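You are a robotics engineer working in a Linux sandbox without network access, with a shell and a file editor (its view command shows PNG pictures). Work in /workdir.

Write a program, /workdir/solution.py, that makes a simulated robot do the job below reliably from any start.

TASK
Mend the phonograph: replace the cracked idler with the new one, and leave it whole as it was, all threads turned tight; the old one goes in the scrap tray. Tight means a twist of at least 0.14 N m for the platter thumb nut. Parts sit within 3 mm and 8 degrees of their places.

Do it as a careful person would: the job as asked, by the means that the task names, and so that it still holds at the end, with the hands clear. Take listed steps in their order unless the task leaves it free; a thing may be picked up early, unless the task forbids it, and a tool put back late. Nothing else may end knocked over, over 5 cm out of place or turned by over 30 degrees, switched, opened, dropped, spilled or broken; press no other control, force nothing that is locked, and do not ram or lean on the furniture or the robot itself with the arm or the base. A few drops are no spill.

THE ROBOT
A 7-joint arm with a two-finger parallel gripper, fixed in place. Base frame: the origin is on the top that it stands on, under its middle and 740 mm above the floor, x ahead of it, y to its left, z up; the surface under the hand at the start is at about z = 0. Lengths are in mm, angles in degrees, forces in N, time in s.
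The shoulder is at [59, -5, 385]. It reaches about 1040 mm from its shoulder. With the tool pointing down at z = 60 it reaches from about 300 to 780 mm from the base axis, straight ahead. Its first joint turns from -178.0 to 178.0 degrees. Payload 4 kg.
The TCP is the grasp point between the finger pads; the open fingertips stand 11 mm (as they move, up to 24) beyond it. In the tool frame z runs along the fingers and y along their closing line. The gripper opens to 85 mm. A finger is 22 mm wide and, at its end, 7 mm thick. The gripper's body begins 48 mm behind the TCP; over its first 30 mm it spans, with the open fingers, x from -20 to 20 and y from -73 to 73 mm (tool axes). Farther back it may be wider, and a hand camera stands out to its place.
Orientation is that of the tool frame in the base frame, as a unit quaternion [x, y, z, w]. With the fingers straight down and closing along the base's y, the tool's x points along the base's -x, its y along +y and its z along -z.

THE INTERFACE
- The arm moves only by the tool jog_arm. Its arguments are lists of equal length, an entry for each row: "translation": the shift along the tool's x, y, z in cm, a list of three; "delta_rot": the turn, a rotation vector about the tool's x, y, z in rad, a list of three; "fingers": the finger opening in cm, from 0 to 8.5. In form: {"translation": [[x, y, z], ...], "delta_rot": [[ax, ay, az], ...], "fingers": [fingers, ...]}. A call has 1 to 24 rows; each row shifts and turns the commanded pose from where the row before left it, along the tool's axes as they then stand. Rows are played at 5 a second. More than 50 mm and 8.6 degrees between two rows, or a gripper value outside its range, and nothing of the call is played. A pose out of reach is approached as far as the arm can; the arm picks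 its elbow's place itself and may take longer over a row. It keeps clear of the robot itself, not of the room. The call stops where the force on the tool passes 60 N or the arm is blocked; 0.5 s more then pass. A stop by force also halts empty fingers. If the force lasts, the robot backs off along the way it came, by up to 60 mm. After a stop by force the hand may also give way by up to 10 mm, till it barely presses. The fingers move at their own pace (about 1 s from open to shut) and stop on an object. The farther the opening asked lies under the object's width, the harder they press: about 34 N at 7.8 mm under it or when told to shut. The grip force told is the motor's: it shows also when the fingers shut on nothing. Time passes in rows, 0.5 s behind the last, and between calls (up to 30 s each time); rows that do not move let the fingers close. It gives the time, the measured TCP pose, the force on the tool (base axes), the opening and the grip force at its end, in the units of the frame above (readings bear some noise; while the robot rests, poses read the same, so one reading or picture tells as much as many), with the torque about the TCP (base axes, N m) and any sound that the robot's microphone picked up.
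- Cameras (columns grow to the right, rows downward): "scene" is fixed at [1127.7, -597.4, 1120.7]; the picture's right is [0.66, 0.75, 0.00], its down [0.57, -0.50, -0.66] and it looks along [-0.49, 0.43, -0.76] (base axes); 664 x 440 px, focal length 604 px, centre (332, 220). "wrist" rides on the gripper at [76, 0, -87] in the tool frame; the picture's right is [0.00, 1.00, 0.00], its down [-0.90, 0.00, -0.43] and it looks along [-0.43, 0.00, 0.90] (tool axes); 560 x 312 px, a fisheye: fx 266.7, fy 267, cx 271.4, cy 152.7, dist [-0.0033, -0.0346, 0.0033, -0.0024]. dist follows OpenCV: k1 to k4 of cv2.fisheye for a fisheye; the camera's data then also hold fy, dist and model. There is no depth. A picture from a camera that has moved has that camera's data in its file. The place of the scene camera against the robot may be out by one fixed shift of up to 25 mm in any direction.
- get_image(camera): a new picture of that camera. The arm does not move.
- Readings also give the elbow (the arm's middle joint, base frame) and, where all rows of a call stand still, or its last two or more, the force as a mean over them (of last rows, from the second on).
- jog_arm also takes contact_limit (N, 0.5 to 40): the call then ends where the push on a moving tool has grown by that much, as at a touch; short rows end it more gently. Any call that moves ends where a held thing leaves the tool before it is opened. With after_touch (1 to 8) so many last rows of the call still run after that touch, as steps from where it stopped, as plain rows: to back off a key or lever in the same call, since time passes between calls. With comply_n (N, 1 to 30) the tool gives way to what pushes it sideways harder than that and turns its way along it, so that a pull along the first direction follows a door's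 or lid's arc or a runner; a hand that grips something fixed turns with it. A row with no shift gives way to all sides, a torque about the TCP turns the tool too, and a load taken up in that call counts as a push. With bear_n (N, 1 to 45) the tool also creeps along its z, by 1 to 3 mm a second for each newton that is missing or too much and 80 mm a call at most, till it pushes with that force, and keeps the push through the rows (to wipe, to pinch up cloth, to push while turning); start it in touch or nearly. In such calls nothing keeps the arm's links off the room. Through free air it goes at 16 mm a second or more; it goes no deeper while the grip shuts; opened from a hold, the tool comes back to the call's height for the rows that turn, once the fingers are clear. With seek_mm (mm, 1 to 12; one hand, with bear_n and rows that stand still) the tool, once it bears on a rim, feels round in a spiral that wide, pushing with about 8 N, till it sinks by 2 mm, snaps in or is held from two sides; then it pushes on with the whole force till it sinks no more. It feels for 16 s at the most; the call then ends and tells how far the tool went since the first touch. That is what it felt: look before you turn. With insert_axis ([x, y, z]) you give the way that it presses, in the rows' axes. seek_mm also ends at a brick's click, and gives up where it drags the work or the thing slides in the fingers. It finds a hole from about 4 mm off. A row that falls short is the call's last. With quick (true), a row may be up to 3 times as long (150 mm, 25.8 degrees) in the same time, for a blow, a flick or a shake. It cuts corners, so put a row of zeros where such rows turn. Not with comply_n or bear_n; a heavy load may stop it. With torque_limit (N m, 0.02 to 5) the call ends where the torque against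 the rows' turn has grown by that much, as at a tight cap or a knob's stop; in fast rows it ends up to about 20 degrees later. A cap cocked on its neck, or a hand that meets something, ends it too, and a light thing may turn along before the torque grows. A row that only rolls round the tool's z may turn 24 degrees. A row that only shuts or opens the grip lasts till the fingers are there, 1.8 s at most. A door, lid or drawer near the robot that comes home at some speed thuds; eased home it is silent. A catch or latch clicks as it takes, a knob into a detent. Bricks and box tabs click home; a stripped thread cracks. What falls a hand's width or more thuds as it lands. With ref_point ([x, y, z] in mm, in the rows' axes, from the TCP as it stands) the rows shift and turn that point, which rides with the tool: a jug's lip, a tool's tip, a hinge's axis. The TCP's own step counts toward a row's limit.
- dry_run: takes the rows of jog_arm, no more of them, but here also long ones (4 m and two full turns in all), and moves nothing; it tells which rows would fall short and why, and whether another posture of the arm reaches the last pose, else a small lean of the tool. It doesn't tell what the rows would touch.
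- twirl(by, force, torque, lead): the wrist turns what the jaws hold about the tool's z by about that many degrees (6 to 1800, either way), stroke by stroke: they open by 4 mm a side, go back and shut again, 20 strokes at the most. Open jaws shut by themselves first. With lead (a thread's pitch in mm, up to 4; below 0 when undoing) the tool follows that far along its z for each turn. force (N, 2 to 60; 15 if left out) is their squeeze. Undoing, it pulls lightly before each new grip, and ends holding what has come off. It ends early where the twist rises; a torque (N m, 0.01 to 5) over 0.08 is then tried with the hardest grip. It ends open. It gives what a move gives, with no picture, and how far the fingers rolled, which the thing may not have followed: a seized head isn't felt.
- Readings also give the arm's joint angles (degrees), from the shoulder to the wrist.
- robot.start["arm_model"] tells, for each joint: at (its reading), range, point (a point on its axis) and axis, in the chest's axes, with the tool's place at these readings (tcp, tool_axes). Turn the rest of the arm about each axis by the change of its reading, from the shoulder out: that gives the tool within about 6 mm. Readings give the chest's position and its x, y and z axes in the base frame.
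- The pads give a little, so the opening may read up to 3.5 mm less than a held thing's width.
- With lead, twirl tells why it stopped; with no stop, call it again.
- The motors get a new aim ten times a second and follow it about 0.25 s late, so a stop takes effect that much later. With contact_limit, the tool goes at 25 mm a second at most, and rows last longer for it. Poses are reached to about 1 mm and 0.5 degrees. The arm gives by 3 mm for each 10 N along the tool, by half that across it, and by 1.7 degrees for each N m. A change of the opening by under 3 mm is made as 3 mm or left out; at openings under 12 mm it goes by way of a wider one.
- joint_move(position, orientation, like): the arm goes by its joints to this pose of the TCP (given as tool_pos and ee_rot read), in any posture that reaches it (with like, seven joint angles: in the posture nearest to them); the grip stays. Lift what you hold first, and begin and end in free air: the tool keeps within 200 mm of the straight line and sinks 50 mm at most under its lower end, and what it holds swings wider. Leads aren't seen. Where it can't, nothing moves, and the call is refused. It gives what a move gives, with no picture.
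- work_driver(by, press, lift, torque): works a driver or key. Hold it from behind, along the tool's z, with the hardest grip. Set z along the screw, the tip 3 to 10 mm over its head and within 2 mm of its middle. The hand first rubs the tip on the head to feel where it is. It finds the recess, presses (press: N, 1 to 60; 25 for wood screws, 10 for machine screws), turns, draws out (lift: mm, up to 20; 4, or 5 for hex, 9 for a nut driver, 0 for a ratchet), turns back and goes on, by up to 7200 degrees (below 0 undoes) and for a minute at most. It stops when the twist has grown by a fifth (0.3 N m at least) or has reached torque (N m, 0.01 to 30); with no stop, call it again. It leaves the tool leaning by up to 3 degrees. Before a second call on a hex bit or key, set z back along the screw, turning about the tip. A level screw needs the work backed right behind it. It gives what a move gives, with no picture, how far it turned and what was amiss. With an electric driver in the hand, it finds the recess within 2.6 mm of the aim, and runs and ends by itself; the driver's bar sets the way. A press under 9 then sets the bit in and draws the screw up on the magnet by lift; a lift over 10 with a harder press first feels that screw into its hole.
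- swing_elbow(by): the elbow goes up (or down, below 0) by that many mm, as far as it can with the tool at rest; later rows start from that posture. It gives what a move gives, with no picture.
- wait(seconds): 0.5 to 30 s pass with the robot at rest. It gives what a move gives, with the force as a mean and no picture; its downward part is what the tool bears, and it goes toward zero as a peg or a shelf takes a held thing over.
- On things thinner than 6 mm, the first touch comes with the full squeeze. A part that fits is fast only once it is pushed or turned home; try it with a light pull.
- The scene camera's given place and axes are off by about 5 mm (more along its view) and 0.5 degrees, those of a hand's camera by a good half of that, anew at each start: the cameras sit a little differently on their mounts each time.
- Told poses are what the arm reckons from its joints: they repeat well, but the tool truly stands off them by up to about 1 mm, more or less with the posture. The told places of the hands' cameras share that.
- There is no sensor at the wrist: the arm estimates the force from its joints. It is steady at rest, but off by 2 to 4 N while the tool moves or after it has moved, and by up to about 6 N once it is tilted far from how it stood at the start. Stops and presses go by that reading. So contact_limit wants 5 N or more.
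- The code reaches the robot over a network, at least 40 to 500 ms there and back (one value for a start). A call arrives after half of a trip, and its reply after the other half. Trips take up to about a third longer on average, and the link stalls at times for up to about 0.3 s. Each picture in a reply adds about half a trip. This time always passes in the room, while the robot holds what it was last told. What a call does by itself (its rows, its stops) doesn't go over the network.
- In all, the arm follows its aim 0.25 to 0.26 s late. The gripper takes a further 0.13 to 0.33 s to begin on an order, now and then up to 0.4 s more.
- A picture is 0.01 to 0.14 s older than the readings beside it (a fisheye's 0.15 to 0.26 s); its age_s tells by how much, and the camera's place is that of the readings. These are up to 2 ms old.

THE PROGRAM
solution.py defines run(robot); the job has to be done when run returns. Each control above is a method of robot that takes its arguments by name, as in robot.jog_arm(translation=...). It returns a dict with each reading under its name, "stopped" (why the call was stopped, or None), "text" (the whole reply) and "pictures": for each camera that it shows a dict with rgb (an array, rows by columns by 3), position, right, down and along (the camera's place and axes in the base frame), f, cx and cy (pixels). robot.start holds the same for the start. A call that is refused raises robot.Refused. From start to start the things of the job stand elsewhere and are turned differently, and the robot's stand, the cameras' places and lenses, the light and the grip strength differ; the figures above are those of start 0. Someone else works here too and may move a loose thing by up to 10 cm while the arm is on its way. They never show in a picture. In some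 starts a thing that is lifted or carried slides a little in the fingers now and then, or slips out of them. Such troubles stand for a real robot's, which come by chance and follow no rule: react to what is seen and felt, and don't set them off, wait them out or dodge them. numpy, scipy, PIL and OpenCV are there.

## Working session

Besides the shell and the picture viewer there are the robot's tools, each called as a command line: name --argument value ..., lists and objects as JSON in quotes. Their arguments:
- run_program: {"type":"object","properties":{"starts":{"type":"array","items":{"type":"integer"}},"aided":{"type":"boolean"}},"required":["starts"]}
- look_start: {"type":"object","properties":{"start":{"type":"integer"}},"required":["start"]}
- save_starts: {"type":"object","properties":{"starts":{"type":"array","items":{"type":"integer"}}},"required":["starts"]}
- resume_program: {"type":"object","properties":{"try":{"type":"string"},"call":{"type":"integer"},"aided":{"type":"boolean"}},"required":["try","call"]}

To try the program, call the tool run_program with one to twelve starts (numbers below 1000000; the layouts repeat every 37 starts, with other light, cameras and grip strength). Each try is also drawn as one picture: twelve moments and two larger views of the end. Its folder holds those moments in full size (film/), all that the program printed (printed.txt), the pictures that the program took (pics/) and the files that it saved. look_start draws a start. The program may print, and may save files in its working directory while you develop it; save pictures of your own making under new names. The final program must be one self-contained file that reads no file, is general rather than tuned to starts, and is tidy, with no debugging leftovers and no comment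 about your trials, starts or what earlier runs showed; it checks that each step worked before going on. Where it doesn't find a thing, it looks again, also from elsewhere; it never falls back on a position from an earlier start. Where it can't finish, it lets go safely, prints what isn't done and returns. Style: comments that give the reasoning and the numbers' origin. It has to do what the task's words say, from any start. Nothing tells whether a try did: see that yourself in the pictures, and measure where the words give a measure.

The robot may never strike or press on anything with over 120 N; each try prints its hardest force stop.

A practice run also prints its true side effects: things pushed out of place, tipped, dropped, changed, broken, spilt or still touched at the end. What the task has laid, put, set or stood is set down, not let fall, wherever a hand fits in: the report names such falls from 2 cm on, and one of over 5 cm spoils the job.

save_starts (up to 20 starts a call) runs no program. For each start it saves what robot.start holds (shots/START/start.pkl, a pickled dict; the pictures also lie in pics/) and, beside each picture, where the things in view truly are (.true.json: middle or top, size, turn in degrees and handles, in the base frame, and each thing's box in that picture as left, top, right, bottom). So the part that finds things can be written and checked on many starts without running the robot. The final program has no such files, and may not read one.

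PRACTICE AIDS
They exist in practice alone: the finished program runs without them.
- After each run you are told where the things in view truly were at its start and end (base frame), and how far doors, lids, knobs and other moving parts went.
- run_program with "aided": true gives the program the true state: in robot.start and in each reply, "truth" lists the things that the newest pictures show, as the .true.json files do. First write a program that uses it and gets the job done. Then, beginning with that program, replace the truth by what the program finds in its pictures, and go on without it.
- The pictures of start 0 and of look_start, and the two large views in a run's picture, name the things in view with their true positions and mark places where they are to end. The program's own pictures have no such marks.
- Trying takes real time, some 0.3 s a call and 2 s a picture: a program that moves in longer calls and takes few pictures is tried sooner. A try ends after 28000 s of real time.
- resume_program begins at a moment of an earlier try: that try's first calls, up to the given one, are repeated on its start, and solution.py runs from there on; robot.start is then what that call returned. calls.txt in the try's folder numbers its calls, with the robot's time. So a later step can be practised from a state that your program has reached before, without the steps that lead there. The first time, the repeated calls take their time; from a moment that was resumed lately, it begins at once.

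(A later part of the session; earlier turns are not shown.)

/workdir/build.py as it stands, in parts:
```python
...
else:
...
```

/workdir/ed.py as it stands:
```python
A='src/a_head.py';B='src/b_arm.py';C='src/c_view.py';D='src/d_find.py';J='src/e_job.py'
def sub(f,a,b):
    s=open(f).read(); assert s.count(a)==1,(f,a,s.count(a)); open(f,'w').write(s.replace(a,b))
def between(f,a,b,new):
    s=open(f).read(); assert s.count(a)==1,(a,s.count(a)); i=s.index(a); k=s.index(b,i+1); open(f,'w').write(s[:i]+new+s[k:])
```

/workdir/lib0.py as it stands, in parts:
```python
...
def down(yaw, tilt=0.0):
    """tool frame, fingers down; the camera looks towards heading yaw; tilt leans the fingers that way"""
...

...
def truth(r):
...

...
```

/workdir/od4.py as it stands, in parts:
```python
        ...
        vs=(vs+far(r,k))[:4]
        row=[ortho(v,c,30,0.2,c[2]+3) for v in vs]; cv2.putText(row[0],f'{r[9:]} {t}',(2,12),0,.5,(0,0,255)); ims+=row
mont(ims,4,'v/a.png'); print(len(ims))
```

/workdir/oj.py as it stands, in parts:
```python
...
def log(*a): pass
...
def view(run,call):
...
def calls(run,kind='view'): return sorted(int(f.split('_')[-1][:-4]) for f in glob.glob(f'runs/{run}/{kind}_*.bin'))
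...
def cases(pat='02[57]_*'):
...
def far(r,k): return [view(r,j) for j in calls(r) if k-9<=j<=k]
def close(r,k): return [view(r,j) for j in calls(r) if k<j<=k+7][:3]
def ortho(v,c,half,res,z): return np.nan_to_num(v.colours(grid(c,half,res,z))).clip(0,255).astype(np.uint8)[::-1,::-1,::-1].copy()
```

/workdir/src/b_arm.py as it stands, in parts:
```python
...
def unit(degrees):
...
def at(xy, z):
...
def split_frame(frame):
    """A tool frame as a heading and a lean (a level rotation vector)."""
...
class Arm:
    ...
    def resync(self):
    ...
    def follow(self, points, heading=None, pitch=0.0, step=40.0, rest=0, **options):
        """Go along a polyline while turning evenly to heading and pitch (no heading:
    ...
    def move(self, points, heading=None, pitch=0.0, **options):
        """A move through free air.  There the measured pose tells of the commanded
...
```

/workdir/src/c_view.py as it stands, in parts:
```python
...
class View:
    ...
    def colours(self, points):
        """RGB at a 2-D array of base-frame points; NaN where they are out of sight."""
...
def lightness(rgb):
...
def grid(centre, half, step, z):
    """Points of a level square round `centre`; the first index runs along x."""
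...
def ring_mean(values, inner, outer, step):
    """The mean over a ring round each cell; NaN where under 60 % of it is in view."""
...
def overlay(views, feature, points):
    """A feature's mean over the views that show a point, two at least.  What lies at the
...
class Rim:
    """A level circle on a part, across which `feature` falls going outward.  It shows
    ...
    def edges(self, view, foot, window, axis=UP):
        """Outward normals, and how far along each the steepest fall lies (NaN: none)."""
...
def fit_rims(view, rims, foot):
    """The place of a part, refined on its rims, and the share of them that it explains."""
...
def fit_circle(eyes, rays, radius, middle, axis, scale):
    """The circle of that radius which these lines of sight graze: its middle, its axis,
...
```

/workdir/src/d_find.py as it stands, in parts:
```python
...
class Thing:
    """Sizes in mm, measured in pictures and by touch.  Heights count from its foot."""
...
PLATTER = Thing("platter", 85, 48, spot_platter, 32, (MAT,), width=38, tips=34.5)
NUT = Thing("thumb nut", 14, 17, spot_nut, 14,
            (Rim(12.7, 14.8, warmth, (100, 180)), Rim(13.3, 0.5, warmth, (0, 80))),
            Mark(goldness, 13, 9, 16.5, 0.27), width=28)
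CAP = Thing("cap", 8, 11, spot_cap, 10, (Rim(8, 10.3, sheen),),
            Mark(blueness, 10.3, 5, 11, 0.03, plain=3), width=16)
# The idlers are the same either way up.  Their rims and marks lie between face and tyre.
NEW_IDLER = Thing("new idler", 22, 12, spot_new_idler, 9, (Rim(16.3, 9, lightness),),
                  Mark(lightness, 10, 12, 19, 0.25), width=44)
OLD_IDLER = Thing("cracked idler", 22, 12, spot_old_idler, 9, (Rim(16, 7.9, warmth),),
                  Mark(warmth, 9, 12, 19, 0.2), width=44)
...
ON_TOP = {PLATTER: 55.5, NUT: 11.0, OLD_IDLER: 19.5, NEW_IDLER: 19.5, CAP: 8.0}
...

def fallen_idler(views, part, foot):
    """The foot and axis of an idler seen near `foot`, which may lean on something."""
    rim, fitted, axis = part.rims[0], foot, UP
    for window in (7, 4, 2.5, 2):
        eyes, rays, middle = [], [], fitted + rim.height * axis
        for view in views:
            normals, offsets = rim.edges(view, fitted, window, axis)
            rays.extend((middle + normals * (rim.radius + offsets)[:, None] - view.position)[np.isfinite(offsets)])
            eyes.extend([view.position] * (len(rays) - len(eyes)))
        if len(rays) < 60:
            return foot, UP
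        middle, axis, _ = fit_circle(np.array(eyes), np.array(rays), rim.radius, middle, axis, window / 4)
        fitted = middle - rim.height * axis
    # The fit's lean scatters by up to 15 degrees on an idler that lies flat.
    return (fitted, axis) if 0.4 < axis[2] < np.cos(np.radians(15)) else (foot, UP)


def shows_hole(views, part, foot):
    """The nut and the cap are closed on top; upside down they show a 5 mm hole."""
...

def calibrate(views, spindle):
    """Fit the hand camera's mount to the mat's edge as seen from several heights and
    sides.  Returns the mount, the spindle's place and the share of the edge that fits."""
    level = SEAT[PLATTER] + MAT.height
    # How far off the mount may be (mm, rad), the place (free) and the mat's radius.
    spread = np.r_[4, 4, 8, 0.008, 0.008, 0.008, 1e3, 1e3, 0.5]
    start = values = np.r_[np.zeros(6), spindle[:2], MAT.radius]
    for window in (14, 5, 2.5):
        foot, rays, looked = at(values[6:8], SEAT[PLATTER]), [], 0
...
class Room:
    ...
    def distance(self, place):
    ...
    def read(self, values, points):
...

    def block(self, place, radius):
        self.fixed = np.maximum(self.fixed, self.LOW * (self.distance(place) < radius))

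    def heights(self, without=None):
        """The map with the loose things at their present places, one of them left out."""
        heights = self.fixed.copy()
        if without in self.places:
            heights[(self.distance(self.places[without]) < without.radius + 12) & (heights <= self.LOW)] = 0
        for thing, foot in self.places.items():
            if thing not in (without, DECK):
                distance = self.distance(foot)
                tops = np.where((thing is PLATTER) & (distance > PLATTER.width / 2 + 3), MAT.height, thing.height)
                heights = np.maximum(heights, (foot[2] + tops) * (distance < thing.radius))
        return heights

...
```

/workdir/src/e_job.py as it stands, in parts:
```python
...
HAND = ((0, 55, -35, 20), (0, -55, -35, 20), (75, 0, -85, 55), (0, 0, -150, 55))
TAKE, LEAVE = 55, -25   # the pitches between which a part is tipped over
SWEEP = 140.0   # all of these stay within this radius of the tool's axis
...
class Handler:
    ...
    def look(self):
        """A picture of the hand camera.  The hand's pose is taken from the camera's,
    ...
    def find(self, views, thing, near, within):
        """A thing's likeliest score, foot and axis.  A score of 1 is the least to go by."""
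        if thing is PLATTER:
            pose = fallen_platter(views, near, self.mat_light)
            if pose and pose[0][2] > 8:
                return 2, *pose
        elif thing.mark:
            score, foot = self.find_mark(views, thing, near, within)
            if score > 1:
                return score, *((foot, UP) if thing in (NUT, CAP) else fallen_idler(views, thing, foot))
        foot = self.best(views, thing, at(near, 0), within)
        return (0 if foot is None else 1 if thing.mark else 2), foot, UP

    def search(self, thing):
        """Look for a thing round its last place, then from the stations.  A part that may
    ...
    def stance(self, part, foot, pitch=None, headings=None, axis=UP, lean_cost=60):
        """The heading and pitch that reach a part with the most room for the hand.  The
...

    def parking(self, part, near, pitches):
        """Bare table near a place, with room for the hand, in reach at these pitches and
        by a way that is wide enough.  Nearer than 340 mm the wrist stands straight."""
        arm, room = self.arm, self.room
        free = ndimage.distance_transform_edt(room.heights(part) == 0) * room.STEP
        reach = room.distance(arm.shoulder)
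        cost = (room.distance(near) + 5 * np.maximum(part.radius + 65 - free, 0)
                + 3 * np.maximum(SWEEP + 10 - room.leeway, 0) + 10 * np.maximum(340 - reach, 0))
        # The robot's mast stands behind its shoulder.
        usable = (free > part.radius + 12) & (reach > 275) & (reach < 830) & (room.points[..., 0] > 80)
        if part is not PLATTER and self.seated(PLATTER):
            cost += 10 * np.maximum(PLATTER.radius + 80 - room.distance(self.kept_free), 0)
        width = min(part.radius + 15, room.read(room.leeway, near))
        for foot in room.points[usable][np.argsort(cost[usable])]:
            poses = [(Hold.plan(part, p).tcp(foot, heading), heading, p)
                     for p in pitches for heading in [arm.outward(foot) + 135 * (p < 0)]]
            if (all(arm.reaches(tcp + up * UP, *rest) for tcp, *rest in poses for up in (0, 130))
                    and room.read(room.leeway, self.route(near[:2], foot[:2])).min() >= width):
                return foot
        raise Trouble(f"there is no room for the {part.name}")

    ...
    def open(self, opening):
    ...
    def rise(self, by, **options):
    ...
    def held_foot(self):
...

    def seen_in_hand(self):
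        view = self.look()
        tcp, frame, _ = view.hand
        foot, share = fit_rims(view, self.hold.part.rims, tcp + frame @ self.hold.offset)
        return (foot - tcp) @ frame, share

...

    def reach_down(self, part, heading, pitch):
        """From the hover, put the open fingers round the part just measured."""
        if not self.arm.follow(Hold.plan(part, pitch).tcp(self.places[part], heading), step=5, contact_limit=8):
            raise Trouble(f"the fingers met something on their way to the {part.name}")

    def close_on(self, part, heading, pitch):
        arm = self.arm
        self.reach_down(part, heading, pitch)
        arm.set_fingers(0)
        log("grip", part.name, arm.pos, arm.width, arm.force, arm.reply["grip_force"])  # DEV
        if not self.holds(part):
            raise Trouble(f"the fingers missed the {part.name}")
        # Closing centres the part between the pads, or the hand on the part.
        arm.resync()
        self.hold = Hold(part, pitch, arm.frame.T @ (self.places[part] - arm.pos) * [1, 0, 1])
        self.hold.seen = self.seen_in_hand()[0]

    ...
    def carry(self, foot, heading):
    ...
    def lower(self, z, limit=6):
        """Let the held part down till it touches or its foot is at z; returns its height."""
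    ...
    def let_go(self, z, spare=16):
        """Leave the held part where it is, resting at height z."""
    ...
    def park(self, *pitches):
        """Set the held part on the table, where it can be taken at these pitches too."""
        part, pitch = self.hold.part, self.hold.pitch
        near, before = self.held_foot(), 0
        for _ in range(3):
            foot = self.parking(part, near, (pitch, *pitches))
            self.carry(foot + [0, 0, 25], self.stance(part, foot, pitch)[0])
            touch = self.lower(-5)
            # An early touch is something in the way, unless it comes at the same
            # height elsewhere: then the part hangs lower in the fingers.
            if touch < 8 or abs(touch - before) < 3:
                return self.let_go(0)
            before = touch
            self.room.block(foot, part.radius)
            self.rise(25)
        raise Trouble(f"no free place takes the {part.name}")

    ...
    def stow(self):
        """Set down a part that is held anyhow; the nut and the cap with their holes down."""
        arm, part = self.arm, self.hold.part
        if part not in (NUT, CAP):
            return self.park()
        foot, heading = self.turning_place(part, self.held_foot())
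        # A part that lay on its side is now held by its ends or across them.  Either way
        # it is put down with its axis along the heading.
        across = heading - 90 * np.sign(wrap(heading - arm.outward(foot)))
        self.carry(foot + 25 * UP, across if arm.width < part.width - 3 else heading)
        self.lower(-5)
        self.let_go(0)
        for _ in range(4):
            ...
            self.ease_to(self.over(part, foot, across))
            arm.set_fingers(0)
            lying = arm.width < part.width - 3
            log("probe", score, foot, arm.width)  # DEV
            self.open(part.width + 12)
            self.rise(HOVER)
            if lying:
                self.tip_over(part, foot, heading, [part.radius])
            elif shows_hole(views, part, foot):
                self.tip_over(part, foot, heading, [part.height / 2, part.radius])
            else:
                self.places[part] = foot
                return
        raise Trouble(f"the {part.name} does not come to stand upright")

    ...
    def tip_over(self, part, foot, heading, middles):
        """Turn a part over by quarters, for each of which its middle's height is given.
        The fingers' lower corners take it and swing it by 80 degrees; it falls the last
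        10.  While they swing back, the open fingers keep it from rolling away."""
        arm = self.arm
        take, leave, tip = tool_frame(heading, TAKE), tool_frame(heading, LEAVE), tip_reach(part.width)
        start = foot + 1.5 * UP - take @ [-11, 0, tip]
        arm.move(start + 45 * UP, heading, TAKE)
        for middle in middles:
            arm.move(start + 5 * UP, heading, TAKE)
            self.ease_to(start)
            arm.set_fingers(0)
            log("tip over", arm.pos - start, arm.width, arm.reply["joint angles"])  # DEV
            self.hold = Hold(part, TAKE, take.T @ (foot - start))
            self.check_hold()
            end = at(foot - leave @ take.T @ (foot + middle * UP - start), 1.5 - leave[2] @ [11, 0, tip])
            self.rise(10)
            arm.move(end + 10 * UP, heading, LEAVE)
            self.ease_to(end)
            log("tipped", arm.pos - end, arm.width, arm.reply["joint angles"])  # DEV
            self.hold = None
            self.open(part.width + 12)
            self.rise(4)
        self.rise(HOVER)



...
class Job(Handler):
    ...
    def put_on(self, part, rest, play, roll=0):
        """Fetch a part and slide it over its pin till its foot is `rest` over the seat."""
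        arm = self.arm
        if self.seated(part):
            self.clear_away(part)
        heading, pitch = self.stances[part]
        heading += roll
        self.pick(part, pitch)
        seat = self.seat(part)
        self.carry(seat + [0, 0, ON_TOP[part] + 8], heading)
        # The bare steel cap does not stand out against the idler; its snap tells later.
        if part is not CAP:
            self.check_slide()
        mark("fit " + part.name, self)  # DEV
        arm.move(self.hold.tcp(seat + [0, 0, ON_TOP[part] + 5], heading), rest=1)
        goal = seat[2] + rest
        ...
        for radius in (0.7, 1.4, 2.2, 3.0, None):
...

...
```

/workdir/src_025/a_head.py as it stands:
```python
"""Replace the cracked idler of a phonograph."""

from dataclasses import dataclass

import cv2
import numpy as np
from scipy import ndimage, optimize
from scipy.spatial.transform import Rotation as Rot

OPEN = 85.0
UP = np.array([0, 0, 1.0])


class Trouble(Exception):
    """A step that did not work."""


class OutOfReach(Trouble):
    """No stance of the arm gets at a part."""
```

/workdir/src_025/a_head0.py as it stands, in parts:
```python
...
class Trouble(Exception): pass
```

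View /workdir/v/t.png

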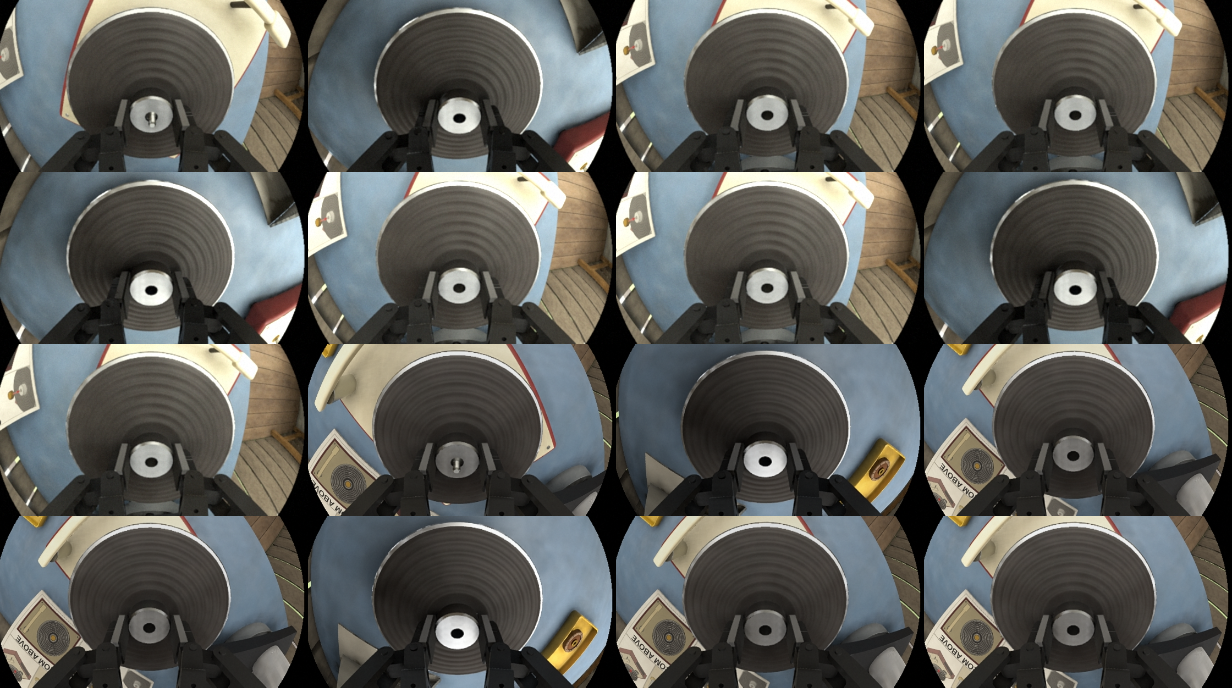

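```bash
cd /workdir; cat > ih2.py <<'EOF'
import oj
from oj import *
for r in sorted(glob.glob('runs/029*'))+sorted(glob.glob('runs/022*')):
    L=open(r+'/log.txt').read(); r=r[5:]
    for m in re.finditer(r'(\d+) == fit new idler.*\n(?:.*truth.*\n)*\d+ lower new idler \[(.*?)\]',L):
        k=int(m[1])
        if k not in calls(r): continue
        try: v=view(r,k)
        except Exception as e: continue
        h=v.d['hold']; tcp,fr,w=v.hand; foot=tcp+fr@h[2]
        f,s=fit_rims(v,NEW_IDLER.rims,foot)
        st=v.d['places']
        nx=re.search(r'measure new idler \[(.*?), 63.0\] \S+ last \[(.*?)\]',L[m.end():])
        print(r,k,'pitch',h[1],'offset',np.round(h[2],2),'seen-offset',np.round((f-foot)@fr,2),'%.2f'%s,'z',eval(m[2])[2], nx and np.round((at(eval(nx[1]),0)-at(eval(nx[2]),0))@fr,2)[:2])
EOF
python ih2.py; grep -E "^(168|169|17[0-9]|18[0-7]) " runs/029_start48/trace.txt | sed 's/ e=.*f=/ f=/' | cut -c1-190
```

```text
029_start37 205 pitch 0 offset [ 0.47  0.   24.  ] seen-offset [ 0.45  0.19 -0.  ] 0.89 z 63.5 [ 0.76 -0.02]
029_start38 191 pitch 0 offset [ 0.53  0.   24.6 ] seen-offset [ 3.83  0.01 -0.03] 1.00 z 73.63 [1.03 0.12]
029_start39 177 pitch 0 offset [ 0.96 -0.   24.2 ] seen-offset [0.51 0.22 0.  ] 0.88 z 73.4 [ 1.19 -0.09]
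029_start40 176 pitch 0 offset [-0.35 -0.   24.2 ] seen-offset [-0.76  0.05 -0.01] 0.93 z 82.1 [1.45 0.07]
029_start41 165 pitch 0 offset [-0.48  0.   24.1 ] seen-offset [ 0.45  0.12 -0.  ] 1.00 z 63.1 [ 1.07 -0.41]
029_start43 165 pitch 0 offset [ 0.46 -0.   24.6 ] seen-offset [ 0.32  0.43 -0.  ] 0.92 z 63.2 [ 0.42 -0.14]
029_start44 176 pitch 0 offset [-0.06  0.   24.  ] seen-offset [ 0.26 -0.35  0.  ] 0.98 z 62.8 [ 0.98 -0.3 ]
029_start45 167 pitch 0 offset [-0.48 -0.   24.9 ] seen-offset [ 0.32 -0.   -0.  ] 0.99 z 74.0 [ 1.14 -0.11]
029_start46 168 pitch 0 offset [ 0.13 -0.   24.  ] seen-offset [ 0.96 -0.21 -0.  ] 0.98 z 73.6 [ 1.1  -0.02]
029_start47 176 pitch 4 offset [-0.92  0.   25.59] seen-offset [0.4  0.07 0.03] 0.91 z 62.71 [ 0.52 -0.02]
029_start48 175 pitch 0 offset [ 0.19  0.   24.4 ] seen-offset [-0.03  0.02  0.  ] 1.00 z 74.4 [0.74 0.34]
029_start48 203 pitch 0 offset [-0.2 -0.  24.5] seen-offset [0.13 0.04 0.  ] 0.98 z 62.7 [0.74 0.34]
022_start11 226 pitch 0 offset [ 0.28 -0.   23.8 ] seen-offset [-0.46 -0.11  0.  ] 0.91 z 74.8 [1.38 0.21]
022_start13 168 pitch 0 offset [-1.00e-02  0.00e+00  2.51e+01] seen-offset [ 0.93 -0.17 -0.  ] 0.99 z 62.7 [ 0.64 -0.34]
022_start2 182 pitch 0 offset [ 0.23  0.   24.3 ] seen-offset [0.69 0.07 0.  ] 0.98 z 63.2 [ 0.75 -0.16]
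022_start31 165 pitch 0 offset [-0.32  0.   24.3 ] seen-offset [ 0.32 -0.04 -0.  ] 0.99 z 63.9 [ 0.7 -0.3]
022_start4 191 pitch 0 offset [-0.  -0.  23.6] seen-offset [ 0.23  0.1  -0.  ] 0.93 z 63.1 [0.93 0.06]
022_start6 165 pitch 0 offset [-1.09 -0.   24.19] seen-offset [ 1.09  0.41 -0.01] 0.98 z 62.8 [0.76 0.05]
022_start7 184 pitch 0 offset [-0.8 -0.  23.9] seen-offset [ 0.5  -0.34  0.  ] 0.97 z 63.3 [0.61 0.3 ]
022_start8 164 pitch 0 offset [ 0.2  0.  24. ] seen-offset [ 0.83 -0.41 -0.  ] 0.94 z 74.8 [1.03 0.23]
169 jog_arm t=346.0 p=[768.9, 75.2, 23.7] j=[-1.3, 86.3, -42.0, 26.9, 44.5, 73.7, -11.0] f=[1.3, 2.1, -1.1] m=[-0.33, 0.13, 0.03] w=60.9 g=0.1 
170 jog_arm t=348.2 p=[769.0, 75.1, 24.4] j=[-1.3, 86.3, -42.1, 26.6, 44.3, 74.0, -10.7] f=[0.9, 2.0, -0.7] m=[-0.42, 0.16, 0.05] w=43.9 g=36.3 
172 jog_arm t=349.7 p=[769.0, 74.2, 49.6] j=[-1.6, 84.0, -42.0, 27.5, 43.6, 75.5, -10.8] f=[0.1, 1.7, -0.8] m=[-0.23, -0.05, 0.01] w=43.9 g=36.2 
173 jog_arm t=355.4 p=[534.3, -55.3, 127.3] j=[-26.3, 48.5, -31.1, 99.2, 35.1, 42.2, -82.7] f=[-0.3, 1.3, -2.3] m=[-0.26, -0.04, 0.02] w=43.9 g=35.6 
174 jog_arm t=360.4 p=[316.6, -59.8, 114.4] j=[-17.6, 33.5, -5.3, 140.5, 24.3, 6.7, -123.1] f=[0.1, 0.5, -1.6] m=[-0.15, -0.08, 0.0] w=43.9 g=35.8 
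176 jog_arm t=361.7 p=[316.1, -59.6, 112.4] j=[-17.3, 33.9, -4.9, 140.7, 24.4, 6.1, -123.1] f=[0.4, 1.1, -2.1] m=[-0.22, 0.15, -0.06] w=43.9 g=36.1 
177 jog_arm t=364.1 p=[315.7, -61.0, 98.8] j=[-15.5, 36.7, -2.1, 141.1, 24.5, 2.5, -122.7] f=[0.9, 0.8, -0.9] m=[-0.24, 0.21, 0.14] w=43.9 g=35.8 stopped in row 9: the force on the tool chan
178 jog_arm t=367.0 p=[315.8, -60.9, 98.6] j=[-15.1, 36.8, -1.9, 140.9, 24.1, 2.9, -122.8] f=[-2.7, -1.9, 5.0] m=[-0.33, 0.3, 0.13] w=43.9 g=36.5 
179 jog_arm t=368.3 p=[316.0, -60.8, 98.8] j=[-14.8, 36.7, -1.8, 140.8, 23.8, 3.1, -122.7] f=[-0.9, -0.8, 0.2] m=[-0.3, 0.28, 0.01] w=43.9 g=35.7 stopped in row 3: the force on the tool chan
180 jog_arm t=372.7 p=[316.0, -60.7, 98.7] j=[-14.3, 36.7, -1.6, 140.5, 23.3, 3.6, -122.7] f=[-4.1, -4.1, 5.2] m=[-0.31, 0.4, 0.02] w=43.9 g=35.9 
181 jog_arm t=374.0 p=[316.1, -60.6, 99.0] j=[-14.3, 36.7, -1.5, 140.8, 23.1, 3.2, -122.4] f=[-2.0, -3.0, 0.3] m=[-0.22, 0.34, 0.02] w=43.9 g=36.1 stopped in row 3: the force on the tool cha
182 jog_arm t=379.5 p=[316.1, -60.9, 98.6] j=[-15.1, 36.8, -2.1, 140.5, 23.1, 3.5, -121.7] f=[-4.7, 0.8, 3.1] m=[-0.3, 0.35, -0.01] w=43.9 g=36.1 
183 jog_arm t=380.9 p=[316.5, -61.0, 98.8] j=[-14.5, 36.8, -1.8, 140.4, 22.8, 3.9, -121.9] f=[-6.2, -3.7, 3.4] m=[-0.39, 0.38, 0.0] w=43.9 g=36.3 
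184 jog_arm t=382.2 p=[316.4, -60.8, 98.8] j=[-14.4, 36.7, -1.7, 140.4, 22.6, 3.8, -121.7] f=[0.3, 1.4, -1.0] m=[-0.29, 0.13, 0.06] w=43.9 g=36.4 stopped in row 3: the force on the tool chan
185 jog_arm t=387.6 p=[314.7, -61.4, 98.4] j=[-14.8, 36.8, -1.7, 140.7, 22.6, 3.3, -121.2] f=[2.4, 3.9, 1.5] m=[-0.13, 0.11, 0.04] w=43.9 g=36.0 
186 jog_arm t=390.7 p=[316.2, -61.4, 98.0] j=[-14.3, 36.9, -1.7, 140.0, 22.1, 4.5, -121.4] f=[-2.5, -0.5, 2.8] m=[-0.29, 0.1, 0.08] w=43.9 g=36.4 
187 jog_arm t=391.9 p=[315.8, -61.3, 97.5] j=[-14.1, 37.0, -1.6, 140.1, 21.9, 4.4, -121.3] f=[0.3, 0.9, -2.0] m=[-0.15, 0.04, 0.11] w=43.9 g=35.9 stopped in row 3: the force on the tool chan
```

```bash
cd /workdir; cat > ih3.py <<'EOF'
import oj
from oj import *
def height(vs,rim,foot):
    A=[];b=[]
    for v in vs:
        f,s=fit_rims(v,(rim,),foot)
        if s<0.7: continue
        top=f+rim.height*UP; sl=(v.position-top)[:2]/(v.position-top)[2]
        for i in (0,1): A.append([i==0,i==1,-sl[i]]); b.append(f[i])
    if len(b)<6: return None
    x=np.linalg.lstsq(np.array(A,float),b,rcond=None)[0]; return x[2]+rim.height,np.std(np.array(A,float)@x-b),len(b)//2
for r,k,part,c,t,near in cases():
    if t not in (0,180) or part is PLATTER: continue
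    z=c[2]-part.height/2; z=min((0,4,58,95),key=lambda q:abs(q-z))
    vs=(close(r,k) if r[:3]=='027' else [])+far(r,k)
    if part is NUT: continue
    h=height(vs,part.rims[0],at(c,z))
    if h: print(r,k,part.name,z,np.round(h,2))
for r in sorted(glob.glob('runs/029*')):
    L=open(r+'/log.txt').read(); r=r[5:]
    m=re.search(r'(\d+) stud \[(.*?)\]',L)
    if m:
        k=int(m[1]); ks=[c for c in calls(r) if k-3<=c<=k+4]
        print(r,'old',np.round(height([view(r,j) for j in ks],OLD_IDLER.rims[0],at(eval(m[2]),63)) or 0,2))
EOF
python ih3.py | sort -k3,3 | paste - -
```

```text
029_start38 old [10.    0.39  3.  ]	029_start37 old [10.06  0.17  3.  ]
029_start40 old [10.13  0.13  3.  ]	029_start41 old [10.21  0.16  3.  ]
029_start44 old [10.45  0.13  3.  ]	029_start48 old [10.45  0.06  3.  ]
029_start47 old [10.87  0.17  3.  ]	029_start39 old [9.25 0.54 3.  ]
029_start46 old [9.82 0.12 3.  ]	029_start45 old [9.84 0.12 3.  ]
029_start43 old [9.94 0.16 3.  ]	025_start20 180 cap 0 [9.78 0.22 5.  ]
025_start36 150 cap 58 [28.71  0.09  3.  ]	025_start7 153 cap 0 [10.85  0.16  5.  ]
027_start1 282 cap 0 [11.11  0.34  8.  ]	027_start10 229 cap 58 [10.52  0.45  4.  ]
027_start10 261 cap 58 [11.63  0.2   8.  ]	027_start10 301 cap 0 [10.93  0.16  8.  ]
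027_start13 205 cap 58 [10.8   0.16  6.  ]	027_start13 245 cap 58 [10.54  0.35  8.  ]
027_start13 284 cap 0 [10.18  0.34  7.  ]	027_start20 284 cap 0 [9.83 0.32 8.  ]
027_start21 196 cap 58 [10.55  0.17  7.  ]	027_start21 236 cap 58 [10.92  0.29  7.  ]
027_start21 275 cap 0 [7.9  0.49 7.  ]	027_start24 274 cap 0 [9.38 0.31 8.  ]
027_start26 202 cap 58 [10.93  0.21  8.  ]	027_start26 242 cap 58 [10.84  0.14  3.  ]
027_start26 280 cap 0 [10.64  0.26  8.  ]	027_start28 243 cap 58 [11.55  0.16  3.  ]
027_start28 283 cap 0 [10.91  0.31  8.  ]	027_start30 271 cap 0 [10.43  0.2   8.  ]
027_start33 270 cap 0 [10.77  0.15  6.  ]	025_start16 164 cracked idler 58 [15.56  0.17  5.  ]
025_start18 241 cracked idler 4 [12.3   0.16  5.  ]	025_start2 164 cracked idler 58 [10.46  0.1   5.  ]
025_start2 189 cracked idler 0 [13.39  0.12  5.  ]	025_start20 282 cracked idler 4 [10.43  0.19  5.  ]
025_start9 240 cracked idler 0 [9.61 0.2  5.  ]	025_start9 268 cracked idler 4 [9.8  0.29 5.  ]
025_start36 205 new idler 0 [9.5  0.11 5.  ]	025_start9 296 new idler 0 [11.19  0.27  5.  ]
027_start1 324 new idler 58 [9.7  0.24 8.  ]	027_start10 344 new idler 58 [9.6  0.17 8.  ]
027_start13 326 new idler 58 [9.46 0.17 8.  ]	027_start13 367 new idler 0 [11.6   0.15  6.  ]
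027_start17 257 new idler 58 [9.37 0.24 8.  ]	027_start20 326 new idler 58 [9.34 0.18 8.  ]
027_start21 317 new idler 58 [8.77 0.15 8.  ]	027_start24 310 new idler 58 [9.14 0.16 8.  ]
027_start26 321 new idler 58 [9.43 0.19 8.  ]	027_start28 325 new idler 58 [9.62 0.13 8.  ]
027_start28 365 new idler 0 [11.64  0.29  8.  ]	027_start3 202 new idler 58 [9.36 0.17 8.  ]
027_start3 241 new idler 0 [12.49  0.17  5.  ]	027_start33 307 new idler 58 [9.58 0.14 8.  ]
```

```bash
cd /workdir; cat > tmp1.py <<'EOF'
import oj
from oj import *
ims=[]
for r,k,part,c,t,near in cases():
    if part is NEW_IDLER and (r,k) in (('027_start13',326),('027_start13',367),('027_start28',365),('027_start28',325),('025_start36',205),('027_start3',241)):
        z=min((0,4,58,95),key=lambda q:abs(q-c[2]+6))
        vs=(close(r,k) if r[:3]=='027' else [])[:2]+far(r,k)[:3]; vs=(vs+vs)[:5]
        for v in vs:
            im=ortho(v,c,32,0.32,z+9); cv2.putText(im,f'{r[9:]} {t}',(3,12),0,0.4,(0,0,255)); ims.append(im)
mont(ims,10,'v/t.png')
EOF
python tmp1.py; ls shots | head -3; grep -A12 '"new idler"' shots/0/pics/*scene.true.json | head -40
```

```text
0
1
10
{"time_s": 0.0, "things": [{"name": "phonograph deck", "centre": [387.0, -48.0, 61.0], "size": [280.0, 210.0, 121.0], "yaw": -4.0, "tilt": 0, "foot_top_z": [0.0, 121.0], "box": [233, 172, 373, 295]}, {"name": "new idler", "centre": [731.0, -88.0, 6.0], "size": [44.0, 44.0, 12.0], "yaw": 80.0, "tilt": 0, "foot_top_z": [0.0, 12.0], "box": [382, 332, 403, 353]}, {"name": "phonograph platter", "centre": [357.0, -46.0, 87.0], "size": [170.0, 170.0, 48.0], "yaw": -4.0, "tilt": 0, "foot_top_z": [63.0, 111.0], "box": [256, 178, 330, 241]}, {"name": "platter thumb nut", "centre": [357.0, -46.0, 120.0], "size": [28.0, 28.0, 17.0], "yaw": -4.0, "tilt":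 0, "foot_top_z": [111.0, 128.0], "box": [286, 190, 299, 203]}, {"name": "scrap tray", "top": [742.0, 46.0, 4.0], "size": [106.0, 86.0], "yaw": 76.0}]}
```

View /workdir/v/t.png

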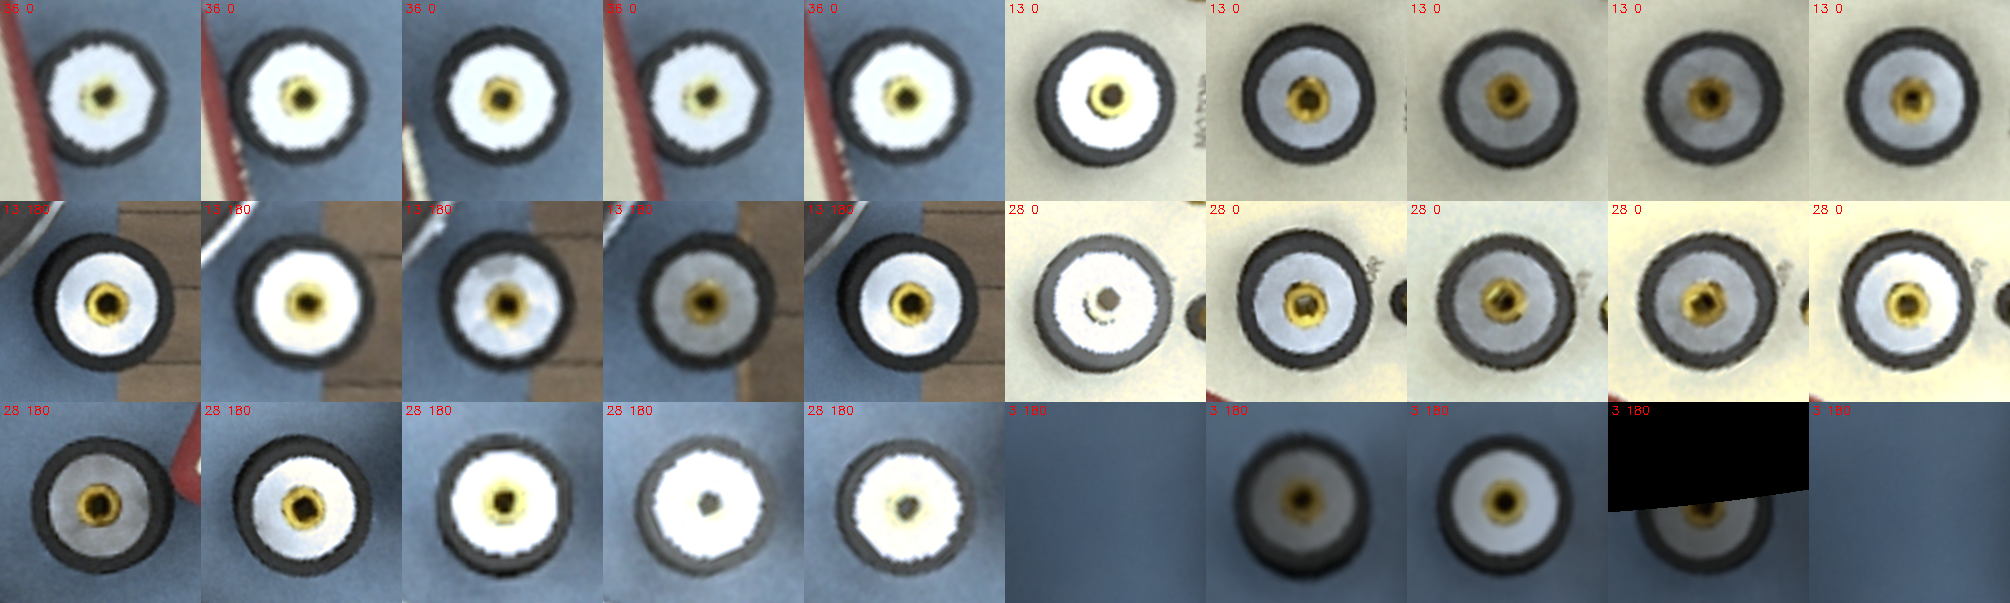

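```bash
cd /workdir; cat > ih4.py <<'EOF'
import oj
from oj import *
def proud(v,foot):
    f,s=fit_rims(v,NEW_IDLER.rims,foot)
    top=f+NEW_IDLER.rims[0].height*UP
    pts=grid(top,6,0.25,top[2]); L=lightness(v.colours(pts))
    if s<0.5 or not np.isfinite(L).all(): return np.nan
    w=np.maximum(L.min()+0.5*(np.median(L)-L.min())-L,0)*(np.linalg.norm(pts-top,axis=-1)<6)
    hole=(pts*w[...,None]).sum((0,1))/w.sum()
    sl=(v.position-top)[:2]/(v.position-top)[2]
    return -(hole-top)[:2]@sl/(sl@sl)
for r,k,part,c,t,near in cases():
    if t not in (0,180) or part is not NEW_IDLER: continue
    z=c[2]-part.height/2; z=min((0,4,58,95),key=lambda q:abs(q-z))
    vs=(close(r,k) if r[:3]=='027' else [])+far(r,k)
    print(r,k,t,z,np.round([proud(v,at(c,z)) for v in vs],1))
for r in sorted(glob.glob('runs/029*')):
    L=open(r+'/log.txt').read(); r=r[5:]
    print(r,np.round([proud(view(r,int(m[1])),np.array(eval(m[2]))) for m in re.finditer(r'(\d+) measure new idler (\[.*?, 0.0\])',L)],1),end='; ')
EOF
python ih4.py
```

```text
025_start36 205 0 0 [ 2.5  2.6  2.3 -3.4  2. ]
025_start9 296 180 0 [ 0.5 -0.2  0.   0.9  0.2]
027_start1 324 0 58 [ 2.1  1.6 -0.7  8.3  4.8  8.   3.4  2.6]
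027_start10 344 0 58 [ 0.1  1.4 -0.2 -0.2 -0.6  3.6  2.2  2.1]
027_start13 326 0 58 [ 1.8  0.7 -2.  -1.4 -2.1 -2.5  0.4  1.9]
027_start13 367 180 0 [-0.1  0.5 -0.9 -1.8 -3.5  1.7]
027_start17 257 0 58 [ 0.9 -1.4  2.4 -3.5  1.4  1.3  1.8 -2.5]
027_start20 326 0 58 [-2.4 -0.7  2.   6.1  2.6  2.4  1.6 10.7]
027_start21 317 0 58 [ 1.6 -1.5 -2.7 -0.6 -1.2 -0.3  1.5  2.1]
027_start24 310 0 58 [1.3 0.9 2.9 2.6 2.2 0.  3.9 1.5]
027_start26 321 0 58 [0.1 1.4 2.1 3.2 2.2 5.9 8.8 1.6]
027_start28 325 0 58 [ 2.2  3.5  5.4 -2.9 -2.3 -1.2  2.6  8.7]
027_start28 365 180 0 [-1.6 -0.9  0.6  0.2  1.2  0.6  0.2 -0.5]
027_start3 202 0 58 [ 1.1 -1.5  2.8  2.4  1.8  6.2  7.7  7.6]
027_start3 241 180 0 [ nan  0.6  0.3  nan -0.1 -0.3]
027_start33 307 0 58 [ 2.  -1.1 -0.   2.2  3.8 -0.7  4.1  6.3]
027_start33 346 0 58 [ nan 12.1  nan  nan  nan  4.9]
029_start37 [1.9 0.9 3.2]; 029_start38 [3.9]; 029_start39 [1.9 5.2 2. ]; 029_start40 [4.2 2.1]; 029_start41 [1.9]; 029_start42 []; 029_start43 [2.5]; 029_start44 [-2.6 -1. ]; 029_start45 [1.]; 029_start46 [3.6]; 029_start47 [2.]; 029_start48 [13.3  2.4  3.7]; 
```

```bash
cd /workdir; cat > tmp2.py <<'EOF'
from ed import *
sub(D,"""# The idlers are the same either way up.  Their rims and marks lie between face and tyre.
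NEW_IDLER = Thing("new idler", 22, 12, spot_new_idler, 9, (Rim(16.3, 9, lightness),),""",
"""# The idlers' rims and marks lie between face and tyre; their bushes stand 2.5 mm higher.
NEW_IDLER = Thing("new idler", 22, 12, spot_new_idler, 9, (Rim(16.3, 9.4, lightness),),""")
sub(D,"(Rim(16, 7.9, warmth),)","(Rim(16, 10, warmth),)")
between(D,"def fallen_idler(","def calibrate(",'''def idler_pose(views, part, foot):
    """The foot and axis of an idler seen near `foot`, from its rim in several views."""
    rim, axis = part.rims[0], UP
    for window in (7, 4, 2.5, 2):
        eyes, rays, middle = [], [], foot + rim.height * axis
        for view in views:
            normals, offsets = rim.edges(view, foot, window, axis)
            rays.extend((middle + normals * (rim.radius + offsets)[:, None] - view.position)[np.isfinite(offsets)])
            eyes.extend([view.position] * (len(rays) - len(eyes)))
        if len(rays) < 60:
            break
        middle, axis, _ = fit_circle(np.array(eyes), np.array(rays), rim.radius, middle, axis, window / 4)
        foot = middle - rim.height * axis
    return foot, axis


def upside_down(views, part, foot):
    """Turned over, the idler stands on its bush, with its face 2.5 mm higher.  The nut
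    and the cap show their 5 mm holes, 0.65 darker at least; their tops vary by 0.1."""
    if part is NEW_IDLER:
        log("idler height", *idler_pose(views, part, foot))  # DEV
        return idler_pose(views, part, foot)[0][2] > foot[2] + 1.2
    points = grid(foot, 12, 0.5, foot[2] + part.height)
    light = overlay(views, lightness, points)
    depth = np.nan_to_num(ring_mean(light, 4.5, 6, 0.5) - ring_mean(light, 0, 2, 0.5))
    log("hole", depth[np.linalg.norm(points - foot, axis=-1) < 14].max())  # DEV
    return depth[np.linalg.norm(points[..., :2] - foot[:2], axis=-1) < part.radius / 4].max() > 0.35


''')
sub(D,'    log("hole", depth[np.linalg.norm(points - foot, axis=-1) < 14].max())  # DEV\n','    log("hole", depth[np.linalg.norm(points[..., :2] - foot[:2], axis=-1) < part.radius / 4].max())  # DEV\n')
sub(J,"""            if score > 1:
                return score, *((foot, UP) if thing in (NUT, CAP) else fallen_idler(views, thing, foot))
""","""            if score > 1:
                # The fit's lean scatters by up to 15 degrees on an idler that lies flat.
                pose = (foot, UP) if thing in (NUT, CAP) else idler_pose(views, thing, foot)
                return score, *(pose if 0.4 < pose[1][2] < np.cos(np.radians(15)) else (foot, UP))
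""")
EOF
python tmp2.py; cat > ih5.py <<'EOF'
import oj
from oj import *
for r,k,part,c,t,near in cases():
    if t not in (0,180) or part is not NEW_IDLER: continue
    z=c[2]-part.height/2; z=min((0,4,58,95),key=lambda q:abs(q-z))
    out=[]
    for vs in (close(r,k) if r[:3]=='027' else [],far(r,k)):
        if len(vs)>=3:
            f,a=idler_pose(vs,part,at(c,z)); out.append('%.1f (%d deg)'%(f[2]-z,np.degrees(np.arccos(a[2]))))
    print(r,k,t,z,out)
EOF
python ih5.py
```

```text
025_start36 205 0 0 ['2.4 (5 deg)']
025_start9 296 180 0 ['5.6 (5 deg)']
027_start1 324 0 58 ['0.2 (1 deg)', '0.9 (0 deg)']
027_start10 344 0 58 ['0.3 (1 deg)', '1.3 (2 deg)']
027_start13 326 0 58 ['-0.0 (1 deg)', '0.9 (2 deg)']
027_start13 367 180 0 ['4.7 (5 deg)']
027_start17 257 0 58 ['0.2 (2 deg)', '1.3 (2 deg)']
027_start20 326 0 58 ['-0.2 (1 deg)', '0.7 (1 deg)']
027_start21 317 0 58 ['-0.6 (1 deg)', '0.3 (0 deg)']
027_start24 310 0 58 ['-0.5 (1 deg)', '1.0 (2 deg)']
027_start26 321 0 58 ['0.0 (2 deg)', '1.0 (1 deg)']
027_start28 325 0 58 ['0.1 (1 deg)', '0.9 (1 deg)']
027_start28 365 180 0 ['2.3 (1 deg)', '4.1 (5 deg)']
027_start3 202 0 58 ['-0.1 (1 deg)', '1.1 (2 deg)']
027_start3 241 180 0 ['4.1 (1 deg)']
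027_start33 307 0 58 ['0.2 (1 deg)', '0.7 (0 deg)']
027_start33 346 0 58 ['-25.2 (0 deg)']
```

```bash
cd /workdir; cat > tmp2.py <<'EOF'
from ed import *
between(J,"    def seen_in_hand(self):","    def reach_down(",'''    def seen_in_hand(self, view, sunk=0.0):
        tcp, frame, _ = view.hand
        foot, share = fit_rims(view, self.hold.part.rims, tcp + frame @ self.hold.offset - sunk * UP)
        return (foot + sunk * UP - tcp) @ frame, share

    def check_slide(self):
        """A part that stays put reads the same within 1 mm.  One that has sunk in the
        fingers does so when it is sought that much lower, and is still true to its pin.
        After any other slide it has to be taken afresh."""
        view, hold = self.look(), self.hold
        fits = [(np.linalg.norm(seen - hold.seen), sunk) for sunk in range(12)
                for seen, share in [self.seen_in_hand(view, sunk)] if share > 0.55]
        shift, sunk = min(fits, default=(np.inf, 0))
        log("in hand", shift, sunk, len(fits))  # DEV
        if shift > 1.3:
            raise Trouble(f"the {hold.part.name} slid in the fingers")
        hold.offset -= sunk * self.arm.frame[2]

''')
sub(J,"self.hold.seen = self.seen_in_hand()[0]","self.hold.seen = self.seen_in_hand(self.look())[0]")
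sub(J,"""        self.carry(seat + [0, 0, ON_TOP[part] + 8], heading)""","""        self.carry(seat + [0, 0, ON_TOP[part] + 14], heading)""")
sub(J,"def parking(self, part, near, pitches):","def parking(self, part, near, pitches, shunned=()):")
sub(J,"""        # The robot's mast stands behind its shoulder.
""","""        for place in shunned:
            cost += 1000 * (room.distance(place) < 2 * part.radius + 12)
        # The robot's mast stands behind its shoulder.
""")
between(J,"        near, before = self.held_foot(), 0\n","        raise Trouble(f\"no free place",'''        near, shunned, before = self.held_foot(), [], 0
        for _ in range(3):
            foot = self.parking(part, near, (pitch, *pitches), shunned)
            self.carry(foot + [0, 0, 25], self.stance(part, foot, pitch)[0])
            touch = self.lower(-5)
            # The part may have sunk in the fingers.  The lowest loose thing is 11 mm high:
            # a touch from there up means one is in the way, unless it comes twice alike.
            if touch < 10.5 or abs(touch - before) < 3:
                return self.let_go(0)
            before = touch
            shunned.append(foot)
            self.rise(25)
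''')
between(D,"    def block(self, place, radius):","    def heights(","")
sub(J,"TAKE, LEAVE = 55, -25 ","TAKE, LEAVE = 55, -35 ")
sub(J,'''        """Set down a part that is held anyhow; the nut and the cap with their holes down."""
        arm, part = self.arm, self.hold.part
        if part not in (NUT, CAP):
''','''        """Set down a part that is held anyhow; those that are to be fitted, right way up."""
        arm, part = self.arm, self.hold.part
        if part in (PLATTER, OLD_IDLER):
''')
sub(J,"elif shows_hole(views, part, foot):","elif upside_down(views, part, foot):")
sub(J,"""        The fingers' lower corners take it and swing it by 80 degrees; it falls the last
        10.  While they swing back, the open fingers keep it from rolling away.\"\"\"""","""        The fingers' lower corners take it and swing it by 90 degrees.  While they swing
        back, the open fingers keep it from rolling away.\"\"\"""")
sub(J,"""            self.rise(10)
            arm.move(end + 10 * UP, heading, LEAVE)
""","""            self.rise(part.radius)
            arm.move(end + part.radius * UP, heading, LEAVE)
""")
EOF
python tmp2.py; cat > exp.py <<'EOF'
def experiment(job):
    arm=job.arm; part=job.hold.part; heading=split_frame(arm.aim_frame)[0]
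    seat=job.seat(part)+at(0.8*unit(heading),0)
    for off,how in [((0,0),'s'),((1.6,0),'s'),((0,1.6),'s'),((-2.5,0),'s'),((0,-3.5),'s'),((1.6,0),'w'),((0,1.6),'w'),((-2.5,0),'w'),((0,-3.5),'w')]:
        s=seat+at(off,0)
        arm.move(job.hold.tcp(s+[0,0,ON_TOP[part]+5],heading),rest=1)
        z=job.lower(60,8); t0=arm.reply['time_s']
        if z>68 and how=='s':
            arm.follow(arm.aim,rest=2,bear_n=8,seek_mm=5,insert_axis=(-arm.frame[2]).tolist()); log(arm.reply['text'][:330].replace('\n',' ')); arm.resync()
            z=job.held_foot()[2]
        elif z>68:
            for radius in (0.7,1.4,2.2,3.0):
                arm.follow([job.hold.tcp(at(s[:2]+radius*unit(a),z-1.7),heading) for a in range(0,405,45)],step=0.6)
                z=job.lower(60,8)
                if z<68: break
        log('RESULT',off,how,z,job.held_foot()-seat,arm.force,arm.reply['time_s']-t0)
        arm.resync(); job.rise(88-job.held_foot()[2],step=4)
EOF
python build.py resume 029_start48 175 exp.py
```

```text
(no output)
```

resume_program --try "029_start48" --call 175

```text
start 48: the program ran to its end; ended at 527 s after 67 calls; force stops 0; side effects: ph idler is still touched; picture: runs/030_start48/film.png
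truly, at the start (base frame, mm): phonograph deck middle [375.0, -9.0, 61.0], turned 4.0 degrees; new idler middle [869.0, -76.0, 6.0], turned -25.0 degrees; phonograph platter middle [345.0, -12.0, 87.0], turned 4.0 degrees; platter thumb nut middle [345.0, -12.0, 120.0], turned 4.0 degrees; scrap tray top [703.0, -67.0, 4.0], turned -93.0 degrees; scrap tray middle [703.0, -67.0, 11.0], turned -93.0 degrees; phonograph leaflet middle [575.0, 303.0, 133.0], turned 1.0 degrees
truly, at the end (base frame, mm): phonograph deck middle [375.0, -9.0, 61.0], turned 4.0 degrees; new idler middle [318.0, -66.0, 95.0], turned -133.0 degrees; phonograph platter middle [605.0, 80.0, 24.0], turned 106.0 degrees; idler cap middle [572.0, -61.0, 6.0], turned 140.0 degrees; platter thumb nut middle [219.0, 300.0, 9.0], turned 9.0 degrees; cracked idler middle [706.0, -68.0, 10.0], turned 126.0 degrees; scrap tray top [703.0, -67.0, 4.0], turned -93.0 degrees; scrap tray middle [703.0, -67.0, 11.0], turned -93.0 degrees; phonograph leaflet middle [575.0, 303.0, 133.0], turned 1.0 degrees
```

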